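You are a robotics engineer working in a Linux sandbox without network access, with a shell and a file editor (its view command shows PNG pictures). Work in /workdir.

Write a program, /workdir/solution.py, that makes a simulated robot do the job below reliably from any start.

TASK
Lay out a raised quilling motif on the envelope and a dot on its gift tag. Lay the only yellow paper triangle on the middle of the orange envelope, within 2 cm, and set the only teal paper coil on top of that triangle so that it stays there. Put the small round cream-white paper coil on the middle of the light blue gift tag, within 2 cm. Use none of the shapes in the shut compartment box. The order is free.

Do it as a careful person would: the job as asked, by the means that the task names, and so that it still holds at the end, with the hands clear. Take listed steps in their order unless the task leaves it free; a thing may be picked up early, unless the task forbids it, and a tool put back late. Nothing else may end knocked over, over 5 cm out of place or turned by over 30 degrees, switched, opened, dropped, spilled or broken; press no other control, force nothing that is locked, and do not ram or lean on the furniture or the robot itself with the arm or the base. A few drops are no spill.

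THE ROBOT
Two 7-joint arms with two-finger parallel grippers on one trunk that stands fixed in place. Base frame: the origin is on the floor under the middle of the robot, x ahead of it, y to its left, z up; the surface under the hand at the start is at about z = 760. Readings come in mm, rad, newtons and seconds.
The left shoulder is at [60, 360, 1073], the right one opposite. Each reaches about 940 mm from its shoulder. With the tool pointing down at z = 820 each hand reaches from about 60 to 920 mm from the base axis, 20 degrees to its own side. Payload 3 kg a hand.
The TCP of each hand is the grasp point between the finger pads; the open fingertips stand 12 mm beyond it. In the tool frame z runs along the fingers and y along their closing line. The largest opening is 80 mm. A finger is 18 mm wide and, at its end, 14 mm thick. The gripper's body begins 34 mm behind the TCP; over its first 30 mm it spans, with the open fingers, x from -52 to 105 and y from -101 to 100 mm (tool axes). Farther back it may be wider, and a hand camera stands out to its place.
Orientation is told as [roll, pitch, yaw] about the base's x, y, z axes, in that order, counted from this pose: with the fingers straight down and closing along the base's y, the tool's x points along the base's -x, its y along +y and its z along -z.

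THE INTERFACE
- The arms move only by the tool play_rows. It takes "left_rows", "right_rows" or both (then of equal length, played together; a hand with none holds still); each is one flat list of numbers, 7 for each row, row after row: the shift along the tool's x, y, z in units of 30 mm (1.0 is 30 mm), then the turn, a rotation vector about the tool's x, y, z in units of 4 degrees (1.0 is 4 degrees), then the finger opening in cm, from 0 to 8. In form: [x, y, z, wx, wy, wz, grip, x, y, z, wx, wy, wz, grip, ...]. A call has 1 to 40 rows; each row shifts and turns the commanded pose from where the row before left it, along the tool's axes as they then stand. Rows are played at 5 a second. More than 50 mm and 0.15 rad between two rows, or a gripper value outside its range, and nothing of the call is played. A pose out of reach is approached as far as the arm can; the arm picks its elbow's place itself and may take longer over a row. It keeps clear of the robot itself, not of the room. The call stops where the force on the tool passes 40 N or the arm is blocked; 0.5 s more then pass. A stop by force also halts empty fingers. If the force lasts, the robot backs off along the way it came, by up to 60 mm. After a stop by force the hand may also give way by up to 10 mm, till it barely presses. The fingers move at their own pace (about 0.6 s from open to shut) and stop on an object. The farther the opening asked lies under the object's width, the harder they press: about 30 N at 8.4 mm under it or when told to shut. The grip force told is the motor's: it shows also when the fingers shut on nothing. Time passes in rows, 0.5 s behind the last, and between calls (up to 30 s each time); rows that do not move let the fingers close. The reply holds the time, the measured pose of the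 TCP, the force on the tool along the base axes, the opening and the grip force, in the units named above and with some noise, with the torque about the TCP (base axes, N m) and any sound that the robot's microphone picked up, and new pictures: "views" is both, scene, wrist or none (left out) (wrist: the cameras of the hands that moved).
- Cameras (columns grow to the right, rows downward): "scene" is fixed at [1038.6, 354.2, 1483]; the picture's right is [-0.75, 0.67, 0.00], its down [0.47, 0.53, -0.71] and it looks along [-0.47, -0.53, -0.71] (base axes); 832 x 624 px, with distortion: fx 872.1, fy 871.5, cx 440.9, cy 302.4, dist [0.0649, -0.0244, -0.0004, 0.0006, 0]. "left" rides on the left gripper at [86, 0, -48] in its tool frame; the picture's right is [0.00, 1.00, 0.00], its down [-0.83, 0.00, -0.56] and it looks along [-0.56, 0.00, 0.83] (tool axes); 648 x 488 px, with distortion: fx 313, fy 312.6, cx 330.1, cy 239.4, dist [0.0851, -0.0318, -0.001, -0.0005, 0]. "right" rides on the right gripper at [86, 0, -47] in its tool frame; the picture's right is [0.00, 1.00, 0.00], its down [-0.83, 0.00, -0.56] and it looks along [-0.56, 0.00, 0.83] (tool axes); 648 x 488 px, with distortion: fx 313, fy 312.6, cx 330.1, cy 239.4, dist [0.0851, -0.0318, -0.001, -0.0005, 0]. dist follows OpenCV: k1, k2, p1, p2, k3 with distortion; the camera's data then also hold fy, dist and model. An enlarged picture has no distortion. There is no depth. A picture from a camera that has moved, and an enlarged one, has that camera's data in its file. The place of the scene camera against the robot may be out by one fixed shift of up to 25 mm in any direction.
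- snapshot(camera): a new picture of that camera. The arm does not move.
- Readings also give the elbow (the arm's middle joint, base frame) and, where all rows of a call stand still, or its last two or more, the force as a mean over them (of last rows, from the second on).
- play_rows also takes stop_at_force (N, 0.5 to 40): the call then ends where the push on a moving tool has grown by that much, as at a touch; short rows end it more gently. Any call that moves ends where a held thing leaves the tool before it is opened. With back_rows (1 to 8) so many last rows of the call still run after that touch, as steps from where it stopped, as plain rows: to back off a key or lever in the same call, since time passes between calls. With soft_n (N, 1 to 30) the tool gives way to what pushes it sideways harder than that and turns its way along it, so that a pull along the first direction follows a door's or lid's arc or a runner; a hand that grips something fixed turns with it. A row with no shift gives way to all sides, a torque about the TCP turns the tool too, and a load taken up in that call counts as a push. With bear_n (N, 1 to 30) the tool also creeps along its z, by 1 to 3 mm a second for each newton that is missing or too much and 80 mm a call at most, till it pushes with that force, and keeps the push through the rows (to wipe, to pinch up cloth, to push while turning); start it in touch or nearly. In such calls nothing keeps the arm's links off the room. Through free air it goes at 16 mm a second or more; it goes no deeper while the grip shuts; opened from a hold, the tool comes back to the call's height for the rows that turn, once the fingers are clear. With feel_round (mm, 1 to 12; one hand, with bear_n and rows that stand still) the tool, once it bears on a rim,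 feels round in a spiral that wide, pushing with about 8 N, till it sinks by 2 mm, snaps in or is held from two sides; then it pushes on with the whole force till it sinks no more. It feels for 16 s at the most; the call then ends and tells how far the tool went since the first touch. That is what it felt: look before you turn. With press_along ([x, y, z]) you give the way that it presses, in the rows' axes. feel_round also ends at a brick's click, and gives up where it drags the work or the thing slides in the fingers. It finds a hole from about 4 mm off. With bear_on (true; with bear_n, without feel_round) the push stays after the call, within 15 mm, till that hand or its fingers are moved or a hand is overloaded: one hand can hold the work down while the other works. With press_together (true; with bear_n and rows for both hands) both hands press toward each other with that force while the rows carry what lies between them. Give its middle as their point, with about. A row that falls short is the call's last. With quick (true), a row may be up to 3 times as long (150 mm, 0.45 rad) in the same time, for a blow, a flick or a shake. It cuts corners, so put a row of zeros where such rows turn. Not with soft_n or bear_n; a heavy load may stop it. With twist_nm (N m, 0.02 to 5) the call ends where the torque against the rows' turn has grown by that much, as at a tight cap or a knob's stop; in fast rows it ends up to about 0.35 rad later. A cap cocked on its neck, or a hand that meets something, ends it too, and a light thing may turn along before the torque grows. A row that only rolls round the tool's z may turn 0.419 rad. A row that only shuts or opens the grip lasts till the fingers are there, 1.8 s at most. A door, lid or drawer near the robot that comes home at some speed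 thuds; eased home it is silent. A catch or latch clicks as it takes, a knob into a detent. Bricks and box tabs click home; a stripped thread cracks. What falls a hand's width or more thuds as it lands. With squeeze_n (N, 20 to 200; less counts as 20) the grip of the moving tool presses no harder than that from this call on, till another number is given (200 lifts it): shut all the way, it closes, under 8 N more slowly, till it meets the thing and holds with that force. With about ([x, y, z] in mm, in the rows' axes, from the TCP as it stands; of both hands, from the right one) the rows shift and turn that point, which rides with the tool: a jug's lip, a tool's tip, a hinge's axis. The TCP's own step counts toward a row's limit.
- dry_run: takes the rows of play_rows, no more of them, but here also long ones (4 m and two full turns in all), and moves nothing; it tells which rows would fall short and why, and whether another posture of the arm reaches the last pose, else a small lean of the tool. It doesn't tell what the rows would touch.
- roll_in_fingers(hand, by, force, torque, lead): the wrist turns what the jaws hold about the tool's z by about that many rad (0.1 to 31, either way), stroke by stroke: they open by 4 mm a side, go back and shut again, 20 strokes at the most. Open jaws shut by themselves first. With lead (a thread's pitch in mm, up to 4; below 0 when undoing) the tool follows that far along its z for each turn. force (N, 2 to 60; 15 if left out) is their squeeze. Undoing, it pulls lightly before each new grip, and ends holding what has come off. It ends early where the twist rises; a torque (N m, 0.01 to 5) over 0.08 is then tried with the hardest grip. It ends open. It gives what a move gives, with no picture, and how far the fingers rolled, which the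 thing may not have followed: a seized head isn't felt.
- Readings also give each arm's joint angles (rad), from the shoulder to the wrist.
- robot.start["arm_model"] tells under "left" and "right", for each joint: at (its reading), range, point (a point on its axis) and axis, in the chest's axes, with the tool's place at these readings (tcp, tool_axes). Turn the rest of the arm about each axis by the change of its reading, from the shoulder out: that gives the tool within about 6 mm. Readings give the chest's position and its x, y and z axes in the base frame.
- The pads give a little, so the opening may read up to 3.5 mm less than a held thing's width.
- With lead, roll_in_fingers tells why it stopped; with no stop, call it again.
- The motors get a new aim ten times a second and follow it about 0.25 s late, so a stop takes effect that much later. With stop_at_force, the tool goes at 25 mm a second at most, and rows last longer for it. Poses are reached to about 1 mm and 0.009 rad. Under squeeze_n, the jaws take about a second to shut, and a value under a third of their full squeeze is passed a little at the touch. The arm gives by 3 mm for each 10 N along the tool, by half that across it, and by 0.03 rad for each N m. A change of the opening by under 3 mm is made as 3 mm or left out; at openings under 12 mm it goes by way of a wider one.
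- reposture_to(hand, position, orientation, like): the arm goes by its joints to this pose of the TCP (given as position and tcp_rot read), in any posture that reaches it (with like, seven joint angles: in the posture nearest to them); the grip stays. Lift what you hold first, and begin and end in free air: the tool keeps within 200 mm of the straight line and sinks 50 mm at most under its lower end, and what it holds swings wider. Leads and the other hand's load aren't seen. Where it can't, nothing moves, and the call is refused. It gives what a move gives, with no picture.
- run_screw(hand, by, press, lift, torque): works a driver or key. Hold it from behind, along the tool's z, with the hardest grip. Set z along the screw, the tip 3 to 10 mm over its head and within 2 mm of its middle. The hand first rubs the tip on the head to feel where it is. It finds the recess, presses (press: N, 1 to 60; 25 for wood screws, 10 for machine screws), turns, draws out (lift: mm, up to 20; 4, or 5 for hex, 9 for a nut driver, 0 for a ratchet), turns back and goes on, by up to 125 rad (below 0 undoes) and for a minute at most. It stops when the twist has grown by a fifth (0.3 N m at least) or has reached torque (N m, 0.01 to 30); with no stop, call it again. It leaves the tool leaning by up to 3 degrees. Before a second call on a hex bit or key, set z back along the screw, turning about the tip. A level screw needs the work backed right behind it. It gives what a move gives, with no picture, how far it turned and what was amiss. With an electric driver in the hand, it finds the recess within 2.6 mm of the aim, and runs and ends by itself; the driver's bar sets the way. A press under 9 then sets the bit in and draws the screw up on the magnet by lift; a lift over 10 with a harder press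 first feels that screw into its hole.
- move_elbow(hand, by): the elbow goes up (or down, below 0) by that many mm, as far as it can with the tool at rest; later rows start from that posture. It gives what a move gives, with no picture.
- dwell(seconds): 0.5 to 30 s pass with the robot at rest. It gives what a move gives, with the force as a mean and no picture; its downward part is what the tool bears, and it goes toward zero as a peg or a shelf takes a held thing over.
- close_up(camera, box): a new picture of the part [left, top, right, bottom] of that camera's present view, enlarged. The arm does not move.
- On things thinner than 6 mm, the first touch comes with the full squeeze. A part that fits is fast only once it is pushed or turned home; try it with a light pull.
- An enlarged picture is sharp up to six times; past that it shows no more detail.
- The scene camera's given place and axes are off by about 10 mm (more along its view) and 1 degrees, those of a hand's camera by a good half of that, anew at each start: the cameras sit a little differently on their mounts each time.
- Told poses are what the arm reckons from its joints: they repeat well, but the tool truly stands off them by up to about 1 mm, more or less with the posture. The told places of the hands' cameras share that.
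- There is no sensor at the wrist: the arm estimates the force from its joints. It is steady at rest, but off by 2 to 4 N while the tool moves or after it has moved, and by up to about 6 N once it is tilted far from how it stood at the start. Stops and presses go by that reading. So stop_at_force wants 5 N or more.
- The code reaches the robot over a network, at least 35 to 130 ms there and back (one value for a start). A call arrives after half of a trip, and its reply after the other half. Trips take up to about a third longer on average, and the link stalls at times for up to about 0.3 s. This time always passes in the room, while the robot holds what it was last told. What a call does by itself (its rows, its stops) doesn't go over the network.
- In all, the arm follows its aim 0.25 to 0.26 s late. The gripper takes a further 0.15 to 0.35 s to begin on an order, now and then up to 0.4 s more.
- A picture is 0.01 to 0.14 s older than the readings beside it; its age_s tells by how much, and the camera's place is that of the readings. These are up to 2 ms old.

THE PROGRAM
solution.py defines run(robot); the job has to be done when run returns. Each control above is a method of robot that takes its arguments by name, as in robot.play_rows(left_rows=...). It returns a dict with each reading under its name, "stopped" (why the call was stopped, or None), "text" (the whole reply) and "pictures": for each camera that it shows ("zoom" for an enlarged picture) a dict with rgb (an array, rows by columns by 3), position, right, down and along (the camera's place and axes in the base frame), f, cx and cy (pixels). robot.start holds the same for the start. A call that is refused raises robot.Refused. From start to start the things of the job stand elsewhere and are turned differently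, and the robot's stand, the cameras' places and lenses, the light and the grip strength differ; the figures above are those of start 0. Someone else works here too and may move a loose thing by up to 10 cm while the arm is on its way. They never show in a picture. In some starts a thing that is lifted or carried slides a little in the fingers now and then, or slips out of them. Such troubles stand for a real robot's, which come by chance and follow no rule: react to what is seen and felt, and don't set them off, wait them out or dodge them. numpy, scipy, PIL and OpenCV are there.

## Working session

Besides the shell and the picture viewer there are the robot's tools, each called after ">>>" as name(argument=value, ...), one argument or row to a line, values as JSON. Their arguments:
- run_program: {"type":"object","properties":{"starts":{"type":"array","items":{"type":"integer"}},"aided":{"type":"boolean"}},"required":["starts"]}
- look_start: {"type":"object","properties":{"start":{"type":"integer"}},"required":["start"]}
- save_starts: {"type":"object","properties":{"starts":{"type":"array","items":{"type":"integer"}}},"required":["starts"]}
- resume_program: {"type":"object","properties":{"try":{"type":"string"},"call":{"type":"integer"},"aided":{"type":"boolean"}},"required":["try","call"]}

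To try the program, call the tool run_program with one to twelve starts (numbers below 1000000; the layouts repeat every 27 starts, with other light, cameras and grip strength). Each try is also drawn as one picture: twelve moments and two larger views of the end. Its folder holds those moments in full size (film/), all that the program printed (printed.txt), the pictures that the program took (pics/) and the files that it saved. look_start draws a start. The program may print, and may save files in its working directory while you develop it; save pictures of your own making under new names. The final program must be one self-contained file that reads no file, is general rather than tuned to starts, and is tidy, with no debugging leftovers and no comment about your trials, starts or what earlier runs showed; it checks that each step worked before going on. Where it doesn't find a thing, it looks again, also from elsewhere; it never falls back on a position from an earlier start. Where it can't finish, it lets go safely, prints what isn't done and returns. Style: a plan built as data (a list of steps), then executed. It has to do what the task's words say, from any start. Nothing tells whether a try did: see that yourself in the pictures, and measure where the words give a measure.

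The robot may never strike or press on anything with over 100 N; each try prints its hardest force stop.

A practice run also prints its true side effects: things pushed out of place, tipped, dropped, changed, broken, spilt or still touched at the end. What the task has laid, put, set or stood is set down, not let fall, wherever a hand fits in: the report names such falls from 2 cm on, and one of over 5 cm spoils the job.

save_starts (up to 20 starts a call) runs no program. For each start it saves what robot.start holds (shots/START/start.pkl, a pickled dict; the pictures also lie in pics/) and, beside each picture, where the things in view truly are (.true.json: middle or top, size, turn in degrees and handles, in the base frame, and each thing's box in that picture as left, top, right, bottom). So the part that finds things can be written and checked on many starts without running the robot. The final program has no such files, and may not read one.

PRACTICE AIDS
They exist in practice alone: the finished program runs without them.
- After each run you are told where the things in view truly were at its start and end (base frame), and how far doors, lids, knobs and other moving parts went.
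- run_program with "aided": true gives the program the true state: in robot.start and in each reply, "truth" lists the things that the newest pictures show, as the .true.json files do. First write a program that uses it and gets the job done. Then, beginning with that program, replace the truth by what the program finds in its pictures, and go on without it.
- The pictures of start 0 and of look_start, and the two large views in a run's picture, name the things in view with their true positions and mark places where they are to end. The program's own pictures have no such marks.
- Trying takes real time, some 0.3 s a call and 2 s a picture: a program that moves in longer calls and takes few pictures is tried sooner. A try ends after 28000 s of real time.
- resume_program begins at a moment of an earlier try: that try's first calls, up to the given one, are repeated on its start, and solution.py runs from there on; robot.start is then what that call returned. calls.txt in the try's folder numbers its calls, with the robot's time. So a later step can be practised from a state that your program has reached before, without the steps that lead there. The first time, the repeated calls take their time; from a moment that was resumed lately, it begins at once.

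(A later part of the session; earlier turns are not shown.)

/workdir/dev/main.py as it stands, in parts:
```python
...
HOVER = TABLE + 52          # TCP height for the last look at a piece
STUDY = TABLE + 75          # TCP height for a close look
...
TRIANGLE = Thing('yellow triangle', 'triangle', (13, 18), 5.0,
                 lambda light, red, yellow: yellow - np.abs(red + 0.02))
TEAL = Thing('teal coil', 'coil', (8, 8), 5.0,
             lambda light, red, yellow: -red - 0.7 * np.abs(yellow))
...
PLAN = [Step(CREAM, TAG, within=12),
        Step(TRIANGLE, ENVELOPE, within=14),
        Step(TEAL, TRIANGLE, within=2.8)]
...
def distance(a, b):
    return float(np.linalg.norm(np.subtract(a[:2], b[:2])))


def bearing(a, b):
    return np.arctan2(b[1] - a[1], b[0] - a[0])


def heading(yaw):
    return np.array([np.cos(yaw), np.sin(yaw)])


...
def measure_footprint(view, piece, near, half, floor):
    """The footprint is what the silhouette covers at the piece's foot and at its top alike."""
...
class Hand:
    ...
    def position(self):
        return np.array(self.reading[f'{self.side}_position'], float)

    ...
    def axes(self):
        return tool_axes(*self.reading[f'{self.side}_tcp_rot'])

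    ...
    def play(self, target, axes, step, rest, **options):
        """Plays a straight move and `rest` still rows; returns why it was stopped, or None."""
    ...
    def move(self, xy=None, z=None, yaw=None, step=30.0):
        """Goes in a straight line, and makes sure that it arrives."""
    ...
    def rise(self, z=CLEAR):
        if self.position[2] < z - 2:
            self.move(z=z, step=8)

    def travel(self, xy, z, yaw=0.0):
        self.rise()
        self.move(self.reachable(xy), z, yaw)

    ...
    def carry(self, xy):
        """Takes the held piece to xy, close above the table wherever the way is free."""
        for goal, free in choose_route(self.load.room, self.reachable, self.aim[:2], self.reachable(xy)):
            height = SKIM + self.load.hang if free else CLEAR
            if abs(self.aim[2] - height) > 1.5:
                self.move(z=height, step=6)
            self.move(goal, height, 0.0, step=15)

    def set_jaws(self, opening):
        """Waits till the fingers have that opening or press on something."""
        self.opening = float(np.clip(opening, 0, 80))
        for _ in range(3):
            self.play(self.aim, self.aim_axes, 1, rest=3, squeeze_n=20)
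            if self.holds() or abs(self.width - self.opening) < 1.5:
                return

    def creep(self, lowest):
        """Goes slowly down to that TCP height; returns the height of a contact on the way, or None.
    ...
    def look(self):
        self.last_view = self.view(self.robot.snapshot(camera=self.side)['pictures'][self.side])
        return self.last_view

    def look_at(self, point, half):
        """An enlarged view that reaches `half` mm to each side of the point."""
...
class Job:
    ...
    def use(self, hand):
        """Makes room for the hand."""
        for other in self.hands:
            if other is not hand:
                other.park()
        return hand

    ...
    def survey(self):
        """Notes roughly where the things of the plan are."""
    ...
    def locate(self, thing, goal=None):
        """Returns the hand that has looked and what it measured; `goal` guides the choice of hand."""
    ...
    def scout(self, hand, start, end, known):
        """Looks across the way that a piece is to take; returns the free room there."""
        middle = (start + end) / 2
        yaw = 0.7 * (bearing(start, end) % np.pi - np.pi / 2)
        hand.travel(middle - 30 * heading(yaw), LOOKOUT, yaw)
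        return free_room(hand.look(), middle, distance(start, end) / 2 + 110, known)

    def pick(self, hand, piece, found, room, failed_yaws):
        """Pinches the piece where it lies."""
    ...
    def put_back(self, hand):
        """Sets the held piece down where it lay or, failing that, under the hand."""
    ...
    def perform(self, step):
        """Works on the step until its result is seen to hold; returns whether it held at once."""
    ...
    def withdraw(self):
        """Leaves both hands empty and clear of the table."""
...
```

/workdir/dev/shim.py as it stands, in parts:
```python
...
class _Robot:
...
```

```bash
cd /workdir && cat > dev/e10.py <<'E'

# ---- stress: let the teal coil go above the triangle's edge, see what comes of it
import json
def _truth(i): return _T['T'][i]
def run(robot):
    r = _Robot(robot)
    rng = np.random.default_rng(int(robot.start['left_position'][0] * 10))
    job = Job(r); job.survey()
    job.perform(PLAN[1])
    out = []
    for k in range(9):
        try:
            tri = np.array(_truth(0)['centre'][:2])
            for again in range(5):
                t = _truth(2); c = np.array(t['centre'][:2])
                if k == 0 or (min(t['tilt'], 180 - t['tilt']) < 5 and distance(c, tri) > 20): break
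                # dev recovery by the truth
                yaw = (bearing(tri, c) + np.pi / 2) % np.pi - np.pi / 2
                floor = 766. if t['foot_top_z'][0] > 764 else 761.
                hand.set_jaws(22); hand.travel(c, HOVER, yaw); hand.move(c, floor + hand.tip + 8, yaw, step=6)
                hand.creep(floor + hand.tip + 1.4); hand.set_jaws(3.0)
                w = hand.width
                hand.move(z=floor + hand.tip + 10, step=6); hand.move(tri + [0, 34], yaw=0., step=15)
                hand.move(z=761 + hand.tip + 2 + 2 * again, step=4); hand.set_jaws(22); hand.rise()
                hand.travel(tri + [35, 34], STUDY); hand.look_at([*(tri + [0, 34]), 766], 30)
                t2 = _truth(2); print('   recover', again, 'w', w, 'tilt', t['tilt'], '->', t2['tilt'], 'off', np.round(np.array(t2['centre'][:2]) - tri - [0, 34]))
            else:
                print('not recovered'); break
            if k: job.places[TEAL] = c
            job.places[TRIANGLE] = tri
            hand, found = job.locate(TEAL, tri)
            _, target = job.locate(TRIANGLE, found.xy)
            room = job.scout(job.use(hand), found.xy, target.xy, [(TEAL, found), (TRIANGLE, target)])
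            job.pick(hand, TEAL, found, room, [])
            a = rng.uniform(0, 2 * np.pi); edge = max((s for s in np.arange(0, 14, .2) if cv2.pointPolygonTest(target.outline, tuple(map(float, target.xy + s * heading(a))), False) >= 0))
            d = rng.uniform(-1.5, 4)
            load = hand.load
            hand.carry(target.xy + [0, 34]); over = 766 + load.hang + 5; hand.move(z=over, step=6)
            hand.move(target.xy + (edge + d) * heading(a) - hand.axes[:2, :2] @ load.offset, over, step=6)
            hand.load = None; hand.set_jaws(20); hand.rise()
            p = hand.position[:2]
            hand.travel(p + [35, 0], STUDY); hand.look_at([*p, 766], 30); n = r.n
            t = _truth(2); c = np.array(t['centre'][:2]); mount = hand.mount.tolist()
            hand.travel(c + [35, 0], STUDY); hand.look_at([*c, 766], 30)
            hand.travel(c + [0, 35], HOVER); hand.look_at([*c, 766], 24)
            hand.travel(c, HOVER); hand.look_at([*c, 766], 24)
            print(k, 'beyond edge %.1f' % d, 'tilt', t['tilt'], 'z', t['foot_top_z'], 'dist %.0f' % distance(c, _truth(0)['centre']), 'tri moved %.0f' % distance(tri, _truth(0)['centre']))
            out.append(dict(call=n, teal=t, tri=_truth(0), side=hand.side, mount=mount, cast=hand.cast.ravel().tolist()))
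            json.dump(out, open('drops.json', 'w'))
        except Setback as e:
            print('setback', e)
            if hand.load: job.put_back(hand)
            hand.rise(); hand.look()
    job.withdraw()
E
cat dev/main.py dev/shim.py dev/e10.py > solution.py
```

```text
(no output)
```

>>> run_program(
  starts=[309,0,3,8],
  aided=true,
)

```text
start 309: the program ran to its end; ended at 337 s after 187 calls; force stops 0; side effects: teal coil tipped; picture: runs/046_start309/film.png
truly, at the start (base frame, mm): quilled triangle middle [501.0, 205.0, 762.0], turned 119.0 degrees; gift envelope middle [650.0, 50.0, 760.0], turned -91.0 degrees; quilled coil middle [497.0, 288.0, 762.0], turned -30.0 degrees; quilled coil middle [428.0, -88.0, 762.0], turned 129.0 degrees; gift tag middle [605.0, -180.0, 760.0], turned 94.0 degrees; craft glue tip cap middle [620.0, -250.0, 767.0], turned -90.0 degrees; orange envelope flap middle [649.0, -34.0, 760.0], turned to -0.0 degrees (shut 0.0, open 178.0); craft glue bottle middle [578.0, -15.0, 772.0], turned -20.0 degrees; orange envelope end middle [649.0, -24.0, 761.0], turned to -0.6 degrees (shut 0.0, open 70.0); quilled triangle middle [621.0, 193.0, 762.0], turned -90.0 degrees; gift tag middle [690.0, -350.0, 760.0], turned -82.0 degrees; craft glue nozzle middle [593.0, 28.0, 772.0], turned -20.0 degrees; quilled triangle middle [750.0, 0.0, 763.0], turned -90.0 degrees; orange envelope end middle [651.0, 124.0, 760.0], turned to 0.1 degrees (shut 0.0, open 70.0); quilled triangle middle [743.0, 26.0, 762.0], turned -90.0 degrees; quilled triangle middle [703.0, 66.0, 762.0], turned -90.0 degrees
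truly, at the end (base frame, mm): quilled triangle middle [644.0, 51.0, 764.0], turned 160.0 degrees; gift envelope middle [650.0, 50.0, 760.0], turned -91.0 degrees; quilled coil middle [647.0, 83.0, 765.0], turned 89.0 degrees; quilled coil middle [428.0, -88.0, 762.0], turned 129.0 degrees; gift tag middle [605.0, -180.0, 760.0], turned 94.0 degrees; green envelope end middle [596.0, -529.0, 760.0], turned to 0.1 degrees (shut 0.0, open 70.0); gift envelope middle [670.0, -525.0, 760.0], turned 3.0 degrees; craft glue tip cap middle [620.0, -250.0, 767.0], turned -90.0 degrees; gift tag middle [690.0, -350.0, 760.0], turned -82.0 degrees; green envelope end middle [744.0, -521.0, 761.0], turned to -0.6 degrees (shut 0.0, open 70.0); quilled triangle middle [621.0, 193.0, 762.0], turned -90.0 degrees
truly, parts that move: orange envelope flap turns from 0 (shut) to 178 (open) degrees: -0 at the start, -0 to -0 on the way, -0 at the end; orange envelope end turns from 0 (shut) to 70 (open) degrees: -0.6 at the start, -1.1 to -0.5 on the way, -0.7 at the end; orange envelope end turns from 0 (shut) to 70 (open) degrees: 0.1 at the start, 0 to 0.1 on the way, 0.1 at the end; green envelope end turns from 0 (shut) to 70 (open) degrees: 0.1 at the start, 0.1 to 0.1 on the way, 0.1 at the end; orange envelope end turns from 0 (shut) to 70 (open) degrees: 0.1 at the start, -0.6 to 0.1 on the way, 0.1 at the end; tweezer leg turns from 0 (shut) to 6 (open) degrees: -0 at the start, -0 to -0 on the way, -0 at the end; green envelope end turns from 0 (shut) to 70 (open) degrees: 0.1 at the start, 0.1 to 0.1 on the way, 0.1 at the end; green envelope end turns from 0 (shut) to 70 (open) degrees: -0.6 at the start, -0.6 to -0.6 on the way, -0.6 at the end
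0 beyond edge -0.1 tilt 0 z [766.0, 771.0] dist 4 tri moved 0
   recover 0 w 7.2 tilt 0 -> 0 off [ 0. -1.]
1 beyond edge 2.2 tilt 90 z [760.0, 770.0] dist 13 tri moved 0
   recover 0 w 8.2 tilt 90 -> 90 off [ 1. -1.]
   recover 1 w 4.3 tilt 90 -> 90 off [ 2. -1.]
   recover 2 w 7.9 tilt 90 -> 90 off [1. 0.]
   recover 3 w 4.1 tilt 90 -> 90 off [-1. -1.]
   recover 4 w 6.6 tilt 90 -> 90 off [ 0. -1.]
not recovered

start 0: the program ran to its end; ended at 284 s after 153 calls; force stops 0; side effects: teal coil tipped; picture: runs/046_start0/film.png
truly, at the start (base frame, mm): quilled triangle middle [614.0, 137.0, 762.0], turned -5.0 degrees; gift envelope middle [750.0, 0.0, 760.0], turned -91.0 degrees; quilled coil middle [641.0, 157.0, 762.0], turned -110.0 degrees; quilled coil middle [570.0, -100.0, 762.0], turned -90.0 degrees; gift tag middle [803.0, -181.0, 760.0], turned 131.0 degrees; tweezer leg middle [714.0, 394.0, 765.0], turned to -0.0 degrees (shut 0.0, open 6.0); quilled triangle middle [721.0, 143.0, 762.0], turned -90.0 degrees; craft tweezers middle [720.0, 394.0, 765.0], turned -78.0 degrees; craft glue bottle middle [678.0, -65.0, 772.0], turned -20.0 degrees; craft glue tip cap middle [720.0, -300.0, 767.0], turned -90.0 degrees; quilled triangle middle [823.0, 367.0, 766.0], turned -90.0 degrees; orange envelope end middle [751.0, 74.0, 760.0], turned to 0.1 degrees (shut 0.0, open 70.0); quilled triangle middle [825.0, 394.0, 766.0], turned -90.0 degrees; quilled triangle middle [848.0, 365.0, 766.0], turned -90.0 degrees; craft glue nozzle middle [693.0, -22.0, 772.0], turned -20.0 degrees; quilled triangle middle [825.0, 431.0, 766.0], turned -90.0 degrees
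truly, at the end (base frame, mm): quilled triangle middle [750.0, -3.0, 764.0], turned -28.0 degrees; gift envelope middle [750.0, 0.0, 760.0], turned -91.0 degrees; quilled coil middle [751.0, 31.0, 765.0], turned 90.0 degrees; quilled coil middle [570.0, -100.0, 762.0], turned -90.0 degrees; gift tag middle [803.0, -181.0, 760.0], turned 131.0 degrees; tweezer leg middle [714.0, 394.0, 765.0], turned to -0.0 degrees (shut 0.0, open 6.0); craft tweezers middle [720.0, 394.0, 765.0], turned -78.0 degrees; green envelope end middle [696.0, -579.0, 760.0], turned to 0.1 degrees (shut 0.0, open 70.0); craft glue tip cap middle [720.0, -300.0, 767.0], turned -90.0 degrees; gift tag middle [790.0, -400.0, 760.0], turned -82.0 degrees; gift envelope middle [770.0, -575.0, 760.0], turned 3.0 degrees
truly, parts that move: tweezer leg turns from 0 (shut) to 6 (open) degrees: -0 at the start, -0 to -0 on the way, -0 at the end; orange envelope end turns from 0 (shut) to 70 (open) degrees: 0.1 at the start, -0.6 to 0.1 on the way, -0.6 at the end; green envelope end turns from 0 (shut) to 70 (open) degrees: 0.1 at the start, 0.1 to 0.1 on the way, 0.1 at the end; orange envelope end turns from 0 (shut) to 70 (open) degrees: -0.6 at the start, -1.1 to -0.6 on the way, -0.7 at the end; orange envelope end turns from 0 (shut) to 70 (open) degrees: 0.1 at the start, 0 to 0.1 on the way, 0.1 at the end; orange envelope flap turns from 0 (shut) to 178 (open) degrees: -0 at the start, -0 to -0 on the way, -0 at the end
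0 beyond edge -0.7 tilt 90 z [760.0, 770.0] dist 11 tri moved 0
   recover 0 w 8.3 tilt 90 -> 90 off [ 0. -1.]
   recover 1 w 4.4 tilt 90 -> 90 off [-1. -1.]
   recover 2 w 7.1 tilt 90 -> 90 off [-1.  1.]
   recover 3 w 4.4 tilt 90 -> 90 off [ 0. -1.]
   recover 4 w 7.1 tilt 90 -> 90 off [-1. -2.]
not recovered

start 3: the program ran to its end; ended at 302 s after 160 calls; force stops 0; side effects: teal coil tipped; picture: runs/046_start3/film.png
truly, at the start (base frame, mm): quilled triangle middle [611.0, 122.0, 762.0], turned 139.0 degrees; gift envelope middle [750.0, 0.0, 760.0], turned -91.0 degrees; quilled coil middle [607.0, 249.0, 762.0], turned -128.0 degrees; quilled coil middle [542.0, -99.0, 762.0], turned -57.0 degrees; gift tag middle [708.0, -179.0, 760.0], turned -146.0 degrees; craft glue bottle middle [678.0, -65.0, 772.0], turned -20.0 degrees; tweezer leg middle [714.0, 394.0, 765.0], turned to -0.0 degrees (shut 0.0, open 6.0); craft tweezers middle [720.0, 394.0, 765.0], turned -78.0 degrees; craft glue nozzle middle [693.0, -22.0, 772.0], turned -20.0 degrees; craft glue tip cap middle [720.0, -300.0, 767.0], turned -90.0 degrees; orange envelope flap middle [749.0, -84.0, 760.0], turned to -0.0 degrees (shut 0.0, open 178.0); orange envelope end middle [749.0, -74.0, 761.0], turned to -0.6 degrees (shut 0.0, open 70.0); quilled triangle middle [721.0, 143.0, 762.0], turned -90.0 degrees; quilled triangle middle [848.0, 365.0, 766.0], turned -90.0 degrees; quilled triangle middle [803.0, 16.0, 762.0], turned -90.0 degrees; orange envelope end middle [751.0, 74.0, 760.0], turned to 0.1 degrees (shut 0.0, open 70.0)
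truly, at the end (base frame, mm): quilled triangle middle [746.0, 1.0, 764.0], turned 162.0 degrees; gift envelope middle [750.0, 0.0, 760.0], turned -91.0 degrees; quilled coil middle [748.0, 32.0, 765.0], turned 90.0 degrees; quilled coil middle [542.0, -99.0, 762.0], turned -57.0 degrees; gift tag middle [708.0, -179.0, 760.0], turned -146.0 degrees; tweezer leg middle [714.0, 394.0, 765.0], turned to -0.0 degrees (shut 0.0, open 6.0); craft tweezers middle [720.0, 394.0, 765.0], turned -78.0 degrees; green envelope end middle [696.0, -579.0, 760.0], turned to 0.1 degrees (shut 0.0, open 70.0); craft glue tip cap middle [720.0, -300.0, 767.0], turned -90.0 degrees; gift tag middle [790.0, -400.0, 760.0], turned -82.0 degrees; gift envelope middle [770.0, -575.0, 760.0], turned 3.0 degrees
truly, parts that move: tweezer leg turns from 0 (shut) to 6 (open) degrees: -0 at the start, -0 to -0 on the way, -0 at the end; orange envelope flap turns from 0 (shut) to 178 (open) degrees: -0 at the start, -0 to -0 on the way, -0 at the end; orange envelope end turns from 0 (shut) to 70 (open) degrees: -0.6 at the start, -1.1 to -0.5 on the way, -0.6 at the end; orange envelope end turns from 0 (shut) to 70 (open) degrees: 0.1 at the start, 0.1 to 0.1 on the way, 0.1 at the end; green envelope end turns from 0 (shut) to 70 (open) degrees: 0.1 at the start, 0.1 to 0.1 on the way, 0.1 at the end; orange envelope end turns from 0 (shut) to 70 (open) degrees: 0.1 at the start, -0.6 to 0.1 on the way, 0.1 at the end; compartment box lid turns from 0 (shut) to 115 (open) degrees: -0 at the start, -0 to -0 on the way, -0 at the end; orange envelope end turns from 0 (shut) to 70 (open) degrees: 0 at the start, 0 to 0.1 on the way, 0.1 at the end
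0 beyond edge 2.9 tilt 90 z [760.0, 770.0] dist 15 tri moved 0
   recover 0 w 8.4 tilt 90 -> 90 off [0. 0.]
   recover 1 w 4.1 tilt 90 -> 90 off [1. 0.]
   recover 2 w 7.2 tilt 90 -> 90 off [ 0. -1.]
   recover 3 w 4.1 tilt 90 -> 90 off [ 0. -1.]
   recover 4 w 7.0 tilt 90 -> 90 off [ 0. -2.]
not recovered

start 8: the program ran to its end; ended at 297 s after 169 calls; force stops 0; side effects: teal coil tipped; picture: runs/046_start8/film.png
truly, at the start (base frame, mm): quilled triangle middle [591.0, 129.0, 762.0], turned -43.0 degrees; gift envelope middle [700.0, 0.0, 760.0], turned -91.0 degrees; quilled coil middle [561.0, 276.0, 762.0], turned 33.0 degrees; quilled coil middle [394.0, -180.0, 762.0], turned -64.0 degrees; gift tag middle [800.0, -210.0, 760.0], turned -153.0 degrees; craft glue bottle middle [628.0, -65.0, 772.0], turned -20.0 degrees; craft glue tip cap middle [670.0, -300.0, 767.0], turned -90.0 degrees; craft glue nozzle middle [643.0, -22.0, 772.0], turned -20.0 degrees; orange envelope flap middle [699.0, -84.0, 760.0], turned to -0.0 degrees (shut 0.0, open 178.0); orange envelope end middle [699.0, -74.0, 761.0], turned to -0.6 degrees (shut 0.0, open 70.0); quilled triangle middle [671.0, 143.0, 762.0], turned -90.0 degrees; gift tag middle [740.0, -400.0, 760.0], turned -82.0 degrees; quilled triangle middle [800.0, -50.0, 763.0], turned -90.0 degrees; quilled triangle middle [753.0, 16.0, 762.0], turned -90.0 degrees; orange envelope end middle [701.0, 74.0, 760.0], turned to 0.1 degrees (shut 0.0, open 70.0); quilled triangle middle [793.0, -24.0, 762.0], turned -90.0 degrees
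truly, at the end (base frame, mm): quilled triangle middle [700.0, -1.0, 764.0], turned -35.0 degrees; gift envelope middle [701.0, 0.0, 760.0], turned -90.0 degrees; quilled coil middle [701.0, 32.0, 765.0], turned 89.0 degrees; quilled coil middle [394.0, -180.0, 762.0], turned -64.0 degrees; gift tag middle [800.0, -210.0, 760.0], turned -153.0 degrees; tweezer leg middle [664.0, 394.0, 765.0], turned to -0.0 degrees (shut 0.0, open 6.0); craft tweezers middle [670.0, 394.0, 765.0], turned -78.0 degrees; green envelope end middle [646.0, -579.0, 760.0], turned to 0.1 degrees (shut 0.0, open 70.0); craft glue tip cap middle [670.0, -300.0, 767.0], turned -90.0 degrees; felt pen middle [676.0, 613.0, 765.0], turned -16.0 degrees; gift tag middle [740.0, -400.0, 760.0], turned -82.0 degrees; gift envelope middle [720.0, -575.0, 760.0], turned 3.0 degrees; pen cap middle [728.0, 598.0, 765.0], turned -16.0 degrees; quilled triangle middle [777.0, 458.0, 766.0], turned -90.0 degrees; quilled triangle middle [775.0, 394.0, 766.0], turned -90.0 degrees; quilled triangle middle [774.0, 521.0, 766.0], turned -90.0 degrees
truly, parts that move: orange envelope flap turns from 0 (shut) to 178 (open) degrees: -0 at the start, -0 to -0 on the way, -0 at the end; orange envelope end turns from 0 (shut) to 70 (open) degrees: -0.6 at the start, -1.1 to -0.5 on the way, -0.6 at the end; orange envelope end turns from 0 (shut) to 70 (open) degrees: 0.1 at the start, 0 to 0.1 on the way, 0.1 at the end; orange envelope end turns from 0 (shut) to 70 (open) degrees: 0.1 at the start, -0.6 to 0.1 on the way, 0.1 at the end; tweezer leg turns from 0 (shut) to 6 (open) degrees: -0 at the start, -0 to -0 on the way, -0 at the end; green envelope end turns from 0 (shut) to 70 (open) degrees: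 -0.6 at the start, -0.6 to 0.1 on the way, 0.1 at the end; compartment box lid turns from 0 (shut) to 115 (open) degrees: -0 at the start, -0 to -0 on the way, -0 at the end; orange envelope end turns from 0 (shut) to 70 (open) degrees: -0.6 at the start, -1.1 to -0.6 on the way, -1.1 at the end
setback the teal coil slipped out of the fingers
1 beyond edge 2.7 tilt 90 z [761.0, 770.0] dist 11 tri moved 0
   recover 0 w 2.2 tilt 90 -> 90 off [  7. -44.]
   recover 1 w 8.3 tilt 90 -> 90 off [-1.  0.]
   recover 2 w 7.1 tilt 90 -> 90 off [1. 2.]
   recover 3 w 4.4 tilt 90 -> 90 off [-1. -1.]
   recover 4 w 7.2 tilt 90 -> 90 off [ 0. -1.]
not recovered
```

```bash
cd /workdir && cat > dev/e11.py <<'E'

# ---- bench: tip over a coil that lies on its side
def _truth(i): return _T['T'][i]
def run(robot):
    r = _Robot(robot)
    rng = np.random.default_rng(int(robot.start['left_position'][0] * 10))
    job = Job(r); job.survey()
    job.perform(PLAN[1])
    trials = [(6.2, 4), (7.0, 4), (6.2, 15), (7.0, 15), (6.2, 45), (7.0, 45), (7.5, 2), (5.7, 8)]
    hand = None
    for k in range(16):
        if not trials: break
        try:
            tri = np.array(_truth(0)['centre'][:2]); t = _truth(2); c = np.array(t['centre'][:2])
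            if abs(t['tilt'] - 90) > 10:
                if k: job.places[TEAL] = c
                job.places[TRIANGLE] = tri
                hand, found = job.locate(TEAL, tri)
                _, target = job.locate(TRIANGLE, found.xy)
                room = job.scout(job.use(hand), found.xy, target.xy, [(TEAL, found), (TRIANGLE, target)])
                job.pick(hand, TEAL, found, room, [])
                a = rng.uniform(0, 2 * np.pi); edge = max((s for s in np.arange(0, 14, .2) if cv2.pointPolygonTest(target.outline, tuple(map(float, target.xy + s * heading(a))), False) >= 0))
                d = rng.uniform(0.5, 3); load = hand.load
                hand.carry(target.xy + [0, 34]); over = 766 + load.hang + 5; hand.move(z=over, step=6)
                hand.move(target.xy + (edge + d) * heading(a) - hand.axes[:2, :2] @ load.offset, over, step=6)
                hand.load = None; hand.set_jaws(20); hand.rise()
                p = hand.position[:2]
                hand.travel(p + [35, 0], STUDY); hand.look_at([*p, 766], 30)
                t = _truth(2); c = np.array(t['centre'][:2])
                print('drop %.1f' % d, 'tilt', t['tilt'], t['foot_top_z'], 'dist %.0f' % distance(c, tri))
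                if abs(t['tilt'] - 90) > 10: continue
            yaw = 1.3 * hand.sign
            hand.travel(c + 78 * heading(yaw), HOVER, yaw)
            view = hand.look_at([*c, 765], 24)
            s = measure_footprint(view, replace(TEAL, size=(5, 9), height=0), c, 14, 765)
            if s is None: print('   not measured', r.n); break
            angles = np.radians(np.arange(0, 180, 2)); w = np.ptp(s.outline @ heading(angles), axis=0); ax = angles[np.argmin(w)]
            if heading(ax) @ (s.xy - tri) < 0: ax += np.pi
            h, step = trials.pop(0)
            hand.set_jaws(0)
            yaw = (ax + np.pi / 2) % np.pi - np.pi / 2
            hand.travel(s.xy - 16 * heading(ax), HOVER, yaw); hand.move(z=761 + hand.tip + h, step=6)
            hand.play(np.append(s.xy - 2 * heading(ax), hand.aim[2]), hand.aim_axes, step, 2)
            hand.rise(); hand.set_jaws(20); hand.travel(c + [35, 0], STUDY); hand.look_at([*c, 766], 30)
            t2 = _truth(2)
            print('   h', h, 'step', step, 'w %.1f %.1f' % (w.min(), w.max()), 'err', np.round(s.xy - c, 1), '-> tilt', t2['tilt'], 'moved %.0f' % distance(t2['centre'], c), 'tri %.0f' % distance(tri, _truth(0)['centre']))
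        except Setback as e:
            print('setback', e)
            if hand and hand.load: job.put_back(hand)
            if hand: hand.rise(); hand.look()
    job.withdraw()
E
cat dev/main.py dev/shim.py dev/e11.py > solution.py
```

```text
(no output)
```

>>> run_program(
  starts=[309,0],
  aided=true,
)

```text
start 309: the program ran to its end; ended at 387 s after 210 calls; force stops 0; side effects: teal coil tipped; picture: runs/047_start309/film.png
truly, at the start (base frame, mm): quilled triangle middle [501.0, 205.0, 762.0], turned 119.0 degrees; gift envelope middle [650.0, 50.0, 760.0], turned -91.0 degrees; quilled coil middle [497.0, 288.0, 762.0], turned -30.0 degrees; quilled coil middle [428.0, -88.0, 762.0], turned 129.0 degrees; gift tag middle [605.0, -180.0, 760.0], turned 94.0 degrees; craft glue tip cap middle [620.0, -250.0, 767.0], turned -90.0 degrees; orange envelope flap middle [649.0, -34.0, 760.0], turned to -0.0 degrees (shut 0.0, open 178.0); craft glue bottle middle [578.0, -15.0, 772.0], turned -20.0 degrees; orange envelope end middle [649.0, -24.0, 761.0], turned to -0.6 degrees (shut 0.0, open 70.0); quilled triangle middle [621.0, 193.0, 762.0], turned -90.0 degrees; gift tag middle [690.0, -350.0, 760.0], turned -82.0 degrees; craft glue nozzle middle [593.0, 28.0, 772.0], turned -20.0 degrees; quilled triangle middle [750.0, 0.0, 763.0], turned -90.0 degrees; orange envelope end middle [651.0, 124.0, 760.0], turned to 0.1 degrees (shut 0.0, open 70.0); quilled triangle middle [743.0, 26.0, 762.0], turned -90.0 degrees; quilled triangle middle [703.0, 66.0, 762.0], turned -90.0 degrees
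truly, at the end (base frame, mm): quilled triangle middle [650.0, 49.0, 764.0], turned -23.0 degrees; gift envelope middle [649.0, 51.0, 760.0], turned -91.0 degrees; quilled coil middle [599.0, 71.0, 762.0], turned -18.0 degrees; quilled coil middle [428.0, -88.0, 762.0], turned 129.0 degrees; gift tag middle [605.0, -180.0, 760.0], turned 94.0 degrees; green envelope end middle [596.0, -529.0, 760.0], turned to 0.1 degrees (shut 0.0, open 70.0); gift envelope middle [670.0, -525.0, 760.0], turned 3.0 degrees; craft glue tip cap middle [620.0, -250.0, 767.0], turned -90.0 degrees; gift tag middle [690.0, -350.0, 760.0], turned -82.0 degrees; green envelope end middle [744.0, -521.0, 761.0], turned to -0.6 degrees (shut 0.0, open 70.0); quilled triangle middle [621.0, 193.0, 762.0], turned -90.0 degrees
truly, parts that move: orange envelope flap turns from 0 (shut) to 178 (open) degrees: -0 at the start, -0 to -0 on the way, -0 at the end; orange envelope end turns from 0 (shut) to 70 (open) degrees: -0.6 at the start, -1.1 to -0.5 on the way, -0.6 at the end; orange envelope end turns from 0 (shut) to 70 (open) degrees: 0.1 at the start, 0 to 0.1 on the way, 0.1 at the end; green envelope end turns from 0 (shut) to 70 (open) degrees: 0.1 at the start, 0.1 to 0.1 on the way, 0.1 at the end; orange envelope end turns from 0 (shut) to 70 (open) degrees: 0.1 at the start, -0.6 to 0.1 on the way, 0.1 at the end; tweezer leg turns from 0 (shut) to 6 (open) degrees: -0 at the start, -0 to -0 on the way, -0 at the end; green envelope end turns from 0 (shut) to 70 (open) degrees: 0.1 at the start, 0.1 to 0.1 on the way, 0.1 at the end; green envelope end turns from 0 (shut) to 70 (open) degrees: -0.6 at the start, -0.6 to -0.6 on the way, -0.6 at the end
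drop 1.1 tilt 90 [760.0, 770.0] dist 13
   h 6.2 step 4 w 5.1 8.7 err [ 0.4 -0.1] -> tilt 90 moved 9 tri 0
   h 7.0 step 4 w 5.0 8.8 err [0.5 0.5] -> tilt 180 moved 9 tri 0
drop 2.2 tilt 90 [760.0, 770.0] dist 13
   h 6.2 step 15 w 5.1 8.4 err [-0.5  0.2] -> tilt 90 moved 11 tri 0
   h 7.0 step 15 w 5.2 8.5 err [-0.4 -0.2] -> tilt 0 moved 16 tri 0
drop 2.4 tilt 90 [760.0, 770.0] dist 16
   h 6.2 step 45 w 5.1 8.7 err [-0.5  0.2] -> tilt 90 moved 23 tri 1
   h 7.0 step 45 w 5.2 8.7 err [0.1 0.3] -> tilt 90 moved 0 tri 0
   h 7.5 step 2 w 5.1 8.7 err [0.1 0.1] -> tilt 90 moved 2 tri 2
   h 5.7 step 8 w 5.1 8.7 err [-0.4  0.6] -> tilt 180 moved 17 tri 0

start 0: the program ran to its end; ended at 400 s after 223 calls; force stops 0; side effects: teal coil tipped; picture: runs/047_start0/film.png
truly, at the start (base frame, mm): quilled triangle middle [614.0, 137.0, 762.0], turned -5.0 degrees; gift envelope middle [750.0, 0.0, 760.0], turned -91.0 degrees; quilled coil middle [641.0, 157.0, 762.0], turned -110.0 degrees; quilled coil middle [570.0, -100.0, 762.0], turned -90.0 degrees; gift tag middle [803.0, -181.0, 760.0], turned 131.0 degrees; tweezer leg middle [714.0, 394.0, 765.0], turned to -0.0 degrees (shut 0.0, open 6.0); quilled triangle middle [721.0, 143.0, 762.0], turned -90.0 degrees; craft tweezers middle [720.0, 394.0, 765.0], turned -78.0 degrees; craft glue bottle middle [678.0, -65.0, 772.0], turned -20.0 degrees; craft glue tip cap middle [720.0, -300.0, 767.0], turned -90.0 degrees; quilled triangle middle [823.0, 367.0, 766.0], turned -90.0 degrees; orange envelope end middle [751.0, 74.0, 760.0], turned to 0.1 degrees (shut 0.0, open 70.0); quilled triangle middle [825.0, 394.0, 766.0], turned -90.0 degrees; quilled triangle middle [848.0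, 365.0, 766.0], turned -90.0 degrees; craft glue nozzle middle [693.0, -22.0, 772.0], turned -20.0 degrees; quilled triangle middle [825.0, 431.0, 766.0], turned -90.0 degrees
truly, at the end (base frame, mm): quilled triangle middle [753.0, -1.0, 764.0], turned -22.0 degrees; gift envelope middle [751.0, 0.0, 760.0], turned -91.0 degrees; quilled coil middle [779.0, 105.0, 762.0], turned 52.0 degrees; quilled coil middle [570.0, -100.0, 762.0], turned -90.0 degrees; gift tag middle [803.0, -181.0, 760.0], turned 131.0 degrees; green envelope end middle [696.0, -579.0, 760.0], turned to 0.1 degrees (shut 0.0, open 70.0); craft glue tip cap middle [720.0, -300.0, 767.0], turned -90.0 degrees; gift envelope middle [770.0, -575.0, 760.0], turned 3.0 degrees; gift tag middle [790.0, -400.0, 760.0], turned -82.0 degrees
truly, parts that move: tweezer leg turns from 0 (shut) to 6 (open) degrees: -0 at the start, -0 to -0 on the way, -0 at the end; orange envelope end turns from 0 (shut) to 70 (open) degrees: 0.1 at the start, -0.6 to 0.1 on the way, -0.6 at the end; green envelope end turns from 0 (shut) to 70 (open) degrees: 0.1 at the start, 0.1 to 0.1 on the way, 0.1 at the end; orange envelope end turns from 0 (shut) to 70 (open) degrees: -0.6 at the start, -0.6 to -0.6 on the way, -0.6 at the end; orange envelope end turns from 0 (shut) to 70 (open) degrees: 0.1 at the start, 0 to 0.1 on the way, 0.1 at the end; orange envelope flap turns from 0 (shut) to 178 (open) degrees: -0 at the start, -0 to -0 on the way, -0 at the end; orange envelope end turns from 0 (shut) to 70 (open) degrees: -1.1 at the start, -1.1 to -0.5 on the way, -0.7 at the end
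drop 0.9 tilt 90 [760.0, 770.0] dist 11
   h 6.2 step 4 w 6.1 8.8 err [-0.2  0.5] -> tilt 180 moved 11 tri 0
drop 1.0 tilt 90 [760.0, 771.0] dist 13
   h 7.0 step 4 w 5.9 8.7 err [0.9 1.2] -> tilt 0 moved 9 tri 0
drop 2.1 tilt 90 [761.0, 769.0] dist 17
   h 6.2 step 15 w 6.0 8.9 err [0.2 1. ] -> tilt 90 moved 17 tri 0
   h 7.0 step 15 w 5.8 8.9 err [0.5 1.1] -> tilt 90 moved 16 tri 0
   h 6.2 step 45 w 6.1 8.9 err [0.5 1.3] -> tilt 90 moved 12 tri 0
   h 7.0 step 45 w 6.0 8.9 err [0.2 1.1] -> tilt 90 moved 17 tri 0
   h 7.5 step 2 w 6.0 9.0 err [0.2 0.8] -> tilt 90 moved 13 tri 0
   h 5.7 step 8 w 6.0 8.9 err [0.  1.1] -> tilt 180 moved 18 tri 0
```

```bash
cd /workdir && python3 - <<'E'
s=open('dev/e11.py').read()
s=s.replace("trials = [(6.2, 4), (7.0, 4), (6.2, 15), (7.0, 15), (6.2, 45), (7.0, 45), (7.5, 2), (5.7, 8)]","trials = [(4, .75, 2, 0), (4, .75, 2, 7), (3.3, 1., 2, 0), (4.8, .55, 2, 0), (4, .75, 4, 0), (4, .75, 1, 0), (4, .75, 2, 0), (4, .75, 2, 7), (3.3, 1., 2, 7), (4.8, .55, 2, 7)]")
s=s.replace("range(16)","range(24)")
a=s.index("            h, step = trials.pop(0)"); b=s.index("            hand.rise(); hand.set_jaws(20); hand.travel(c")
s=s[:a]+'''            h, slope, step, side = trials.pop(0)
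            out = heading(ax); yaw = (ax + np.pi / 2) % np.pi - np.pi / 2
            low = 761 + hand.tip
            hand.set_jaws(20); hand.travel(s.xy + 5.5 * out, HOVER, yaw); hand.move(z=low + 11, step=6)
            hit = hand.creep(low + 1.4); hand.set_jaws(5); wd = hand.width
            spot = s.xy + 10 * out
            hand.move(z=low + 2.4); hand.move(spot + 5.5 * out, step=4); hand.move(z=low + 1.6); hand.set_jaws(20)
            face = spot + 11.5 * out + side * heading(ax + np.pi / 2)
            hand.move(spot + 14.5 * out, step=4); hand.set_jaws(0); hand.move(face + 2 * out, low + h - 2 * slope)
            hand.look_at([*spot, 765], 24); c = np.array(_truth(2)['centre'][:2])
            hand.move(face - 7 * out, low + h + 7 * slope, step=step)
'''+s[b:]
s=s.replace("print('   h', h, 'step', step, 'w %.1f %.1f' % (w.min(), w.max()), 'err', np.round(s.xy - c, 1),","print('  ', h, slope, step, side, 'hit', hit, 'w', wd, 'err %.1f' % ((c - spot) @ out),")
open('dev/e12.py','w').write(s)
E
cat dev/main.py dev/shim.py dev/e12.py > solution.py
```

```text
(no output)
```

>>> run_program(
  starts=[309,0],
  aided=true,
)

```text
start 309: the program ran to its end; ended at 858 s after 478 calls; force stops 0; side effects: none; picture: runs/048_start309/film.png
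truly, at the start (base frame, mm): quilled triangle middle [501.0, 205.0, 762.0], turned 119.0 degrees; gift envelope middle [650.0, 50.0, 760.0], turned -91.0 degrees; quilled coil middle [497.0, 288.0, 762.0], turned -30.0 degrees; quilled coil middle [428.0, -88.0, 762.0], turned 129.0 degrees; gift tag middle [605.0, -180.0, 760.0], turned 94.0 degrees; craft glue tip cap middle [620.0, -250.0, 767.0], turned -90.0 degrees; orange envelope flap middle [649.0, -34.0, 760.0], turned to -0.0 degrees (shut 0.0, open 178.0); craft glue bottle middle [578.0, -15.0, 772.0], turned -20.0 degrees; orange envelope end middle [649.0, -24.0, 761.0], turned to -0.6 degrees (shut 0.0, open 70.0); quilled triangle middle [621.0, 193.0, 762.0], turned -90.0 degrees; gift tag middle [690.0, -350.0, 760.0], turned -82.0 degrees; craft glue nozzle middle [593.0, 28.0, 772.0], turned -20.0 degrees; quilled triangle middle [750.0, 0.0, 763.0], turned -90.0 degrees; orange envelope end middle [651.0, 124.0, 760.0], turned to 0.1 degrees (shut 0.0, open 70.0); quilled triangle middle [743.0, 26.0, 762.0], turned -90.0 degrees; quilled triangle middle [703.0, 66.0, 762.0], turned -90.0 degrees
truly, at the end (base frame, mm): quilled triangle middle [648.0, 49.0, 764.0], turned 158.0 degrees; gift envelope middle [651.0, 50.0, 760.0], turned -91.0 degrees; quilled coil middle [633.0, 32.0, 764.0], turned -138.0 degrees; quilled coil middle [428.0, -88.0, 762.0], turned 129.0 degrees; gift tag middle [605.0, -180.0, 760.0], turned 94.0 degrees; green envelope end middle [596.0, -529.0, 760.0], turned to 0.1 degrees (shut 0.0, open 70.0); gift envelope middle [670.0, -525.0, 760.0], turned 3.0 degrees; craft glue tip cap middle [620.0, -250.0, 767.0], turned -90.0 degrees; gift tag middle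 [690.0, -350.0, 760.0], turned -82.0 degrees; green envelope end middle [744.0, -521.0, 761.0], turned to -0.6 degrees (shut 0.0, open 70.0); quilled triangle middle [621.0, 193.0, 762.0], turned -90.0 degrees
truly, parts that move: orange envelope flap turns from 0 (shut) to 178 (open) degrees: -0 at the start, -0 to -0 on the way, -0 at the end; orange envelope end turns from 0 (shut) to 70 (open) degrees: -0.6 at the start, -1.1 to -0.5 on the way, -0.7 at the end; orange envelope end turns from 0 (shut) to 70 (open) degrees: 0.1 at the start, 0 to 0.1 on the way, 0.1 at the end; green envelope end turns from 0 (shut) to 70 (open) degrees: 0.1 at the start, 0.1 to 0.1 on the way, 0.1 at the end; orange envelope end turns from 0 (shut) to 70 (open) degrees: 0.1 at the start, -0.6 to 0.1 on the way, 0.1 at the end; tweezer leg turns from 0 (shut) to 6 (open) degrees: -0 at the start, -0 to -0 on the way, -0 at the end; green envelope end turns from 0 (shut) to 70 (open) degrees: 0.1 at the start, 0.1 to 0.1 on the way, 0.1 at the end; green envelope end turns from 0 (shut) to 70 (open) degrees: -0.6 at the start, -0.6 to -0.6 on the way, -0.6 at the end
setback the teal coil is no longer where it was
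drop 1.1 tilt 90 [759.0, 771.0] dist 9
   4 0.75 2 0 hit None w 7.0 err -0.5 -> tilt 0 moved 9 tri 0
drop 2.2 tilt 90 [760.0, 770.0] dist 15
   4 0.75 2 7 hit None w 6.8 err -0.4 -> tilt 0 moved 9 tri 0
setback the teal coil slipped out of the fingers
drop 0.6 tilt 90 [760.0, 770.0] dist 9
   3.3 1.0 2 0 hit None w 7.2 err -0.2 -> tilt 0 moved 8 tri 0
drop 0.8 tilt 90 [760.0, 771.0] dist 14
   4.8 0.55 2 0 hit None w 7.2 err 0.2 -> tilt 0 moved 7 tri 0
drop 2.5 tilt 90 [760.0, 771.0] dist 12
   4 0.75 4 0 hit None w 6.7 err -0.2 -> tilt 0 moved 7 tri 1
drop 1.0 tilt 90 [760.0, 771.0] dist 11
   4 0.75 1 0 hit None w 6.9 err 1.7 -> tilt 0 moved 8 tri 1
drop 2.9 tilt 90 [760.0, 770.0] dist 17
   4 0.75 2 0 hit None w 7.2 err -0.3 -> tilt 90 moved 1 tri 1
   4 0.75 2 7 hit None w 7.0 err 0.4 -> tilt 0 moved 9 tri 0
drop 1.4 tilt 90 [760.0, 770.0] dist 13
   3.3 1.0 2 7 hit None w 6.5 err -1.4 -> tilt 90 moved 1 tri 1
   4.8 0.55 2 7 hit None w 6.8 err 0.3 -> tilt 0 moved 8 tri 0

start 0: the program ran to its end; ended at 246 s after 136 calls; force stops 0; side effects: teal coil tipped; teal coil is still touched; picture: runs/048_start0/film.png
truly, at the start (base frame, mm): quilled triangle middle [614.0, 137.0, 762.0], turned -5.0 degrees; gift envelope middle [750.0, 0.0, 760.0], turned -91.0 degrees; quilled coil middle [641.0, 157.0, 762.0], turned -110.0 degrees; quilled coil middle [570.0, -100.0, 762.0], turned -90.0 degrees; gift tag middle [803.0, -181.0, 760.0], turned 131.0 degrees; tweezer leg middle [714.0, 394.0, 765.0], turned to -0.0 degrees (shut 0.0, open 6.0); quilled triangle middle [721.0, 143.0, 762.0], turned -90.0 degrees; craft tweezers middle [720.0, 394.0, 765.0], turned -78.0 degrees; craft glue bottle middle [678.0, -65.0, 772.0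], turned -20.0 degrees; craft glue tip cap middle [720.0, -300.0, 767.0], turned -90.0 degrees; quilled triangle middle [823.0, 367.0, 766.0], turned -90.0 degrees; orange envelope end middle [751.0, 74.0, 760.0], turned to 0.1 degrees (shut 0.0, open 70.0); quilled triangle middle [825.0, 394.0, 766.0], turned -90.0 degrees; quilled triangle middle [848.0, 365.0, 766.0], turned -90.0 degrees; craft glue nozzle middle [693.0, -22.0, 772.0], turned -20.0 degrees; quilled triangle middle [825.0, 431.0, 766.0], turned -90.0 degrees
truly, at the end (base frame, mm): quilled triangle middle [747.0, 7.0, 764.0], turned 26.0 degrees; gift envelope middle [750.0, 0.0, 760.0], turned -91.0 degrees; quilled coil middle [451.0, 450.0, 991.0], turned 80.0 degrees; quilled coil middle [570.0, -100.0, 762.0], turned -90.0 degrees; gift tag middle [803.0, -181.0, 760.0], turned 131.0 degrees; green envelope end middle [696.0, -579.0, 760.0], turned to 0.1 degrees (shut 0.0, open 70.0); craft glue tip cap middle [720.0, -300.0, 767.0], turned -90.0 degrees; gift envelope middle [770.0, -575.0, 760.0], turned 3.0 degrees; gift tag middle [790.0, -400.0, 760.0], turned -82.0 degrees
truly, parts that move: tweezer leg turns from 0 (shut) to 6 (open) degrees: -0 at the start, -0 to -0 on the way, -0 at the end; orange envelope end turns from 0 (shut) to 70 (open) degrees: 0.1 at the start, -0.6 to 0.1 on the way, 0.1 at the end; green envelope end turns from 0 (shut) to 70 (open) degrees: 0.1 at the start, 0.1 to 0.1 on the way, 0.1 at the end; orange envelope end turns from 0 (shut) to 70 (open) degrees: -0.6 at the start, -1.1 to -0.5 on the way, -0.6 at the end; orange envelope end turns from 0 (shut) to 70 (open) degrees: 0.1 at the start, 0 to 0.1 on the way, 0.1 at the end; orange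 envelope flap turns from 0 (shut) to 178 (open) degrees: -0 at the start, -0 to -0 on the way, -0 at the end; compartment box lid turns from 0 (shut) to 115 (open) degrees: -0 at the start, -0 to -0 on the way, -0 at the end
drop 0.9 tilt 90 [760.0, 771.0] dist 11
   4 0.75 2 0 hit None w 5.3 err -15.5 -> tilt 90 moved 0 tri 9
setback the left hand does not reach [776. -19. 775.]
setback the left hand does not reach [777. -18. 775.]
   not measured 133
```

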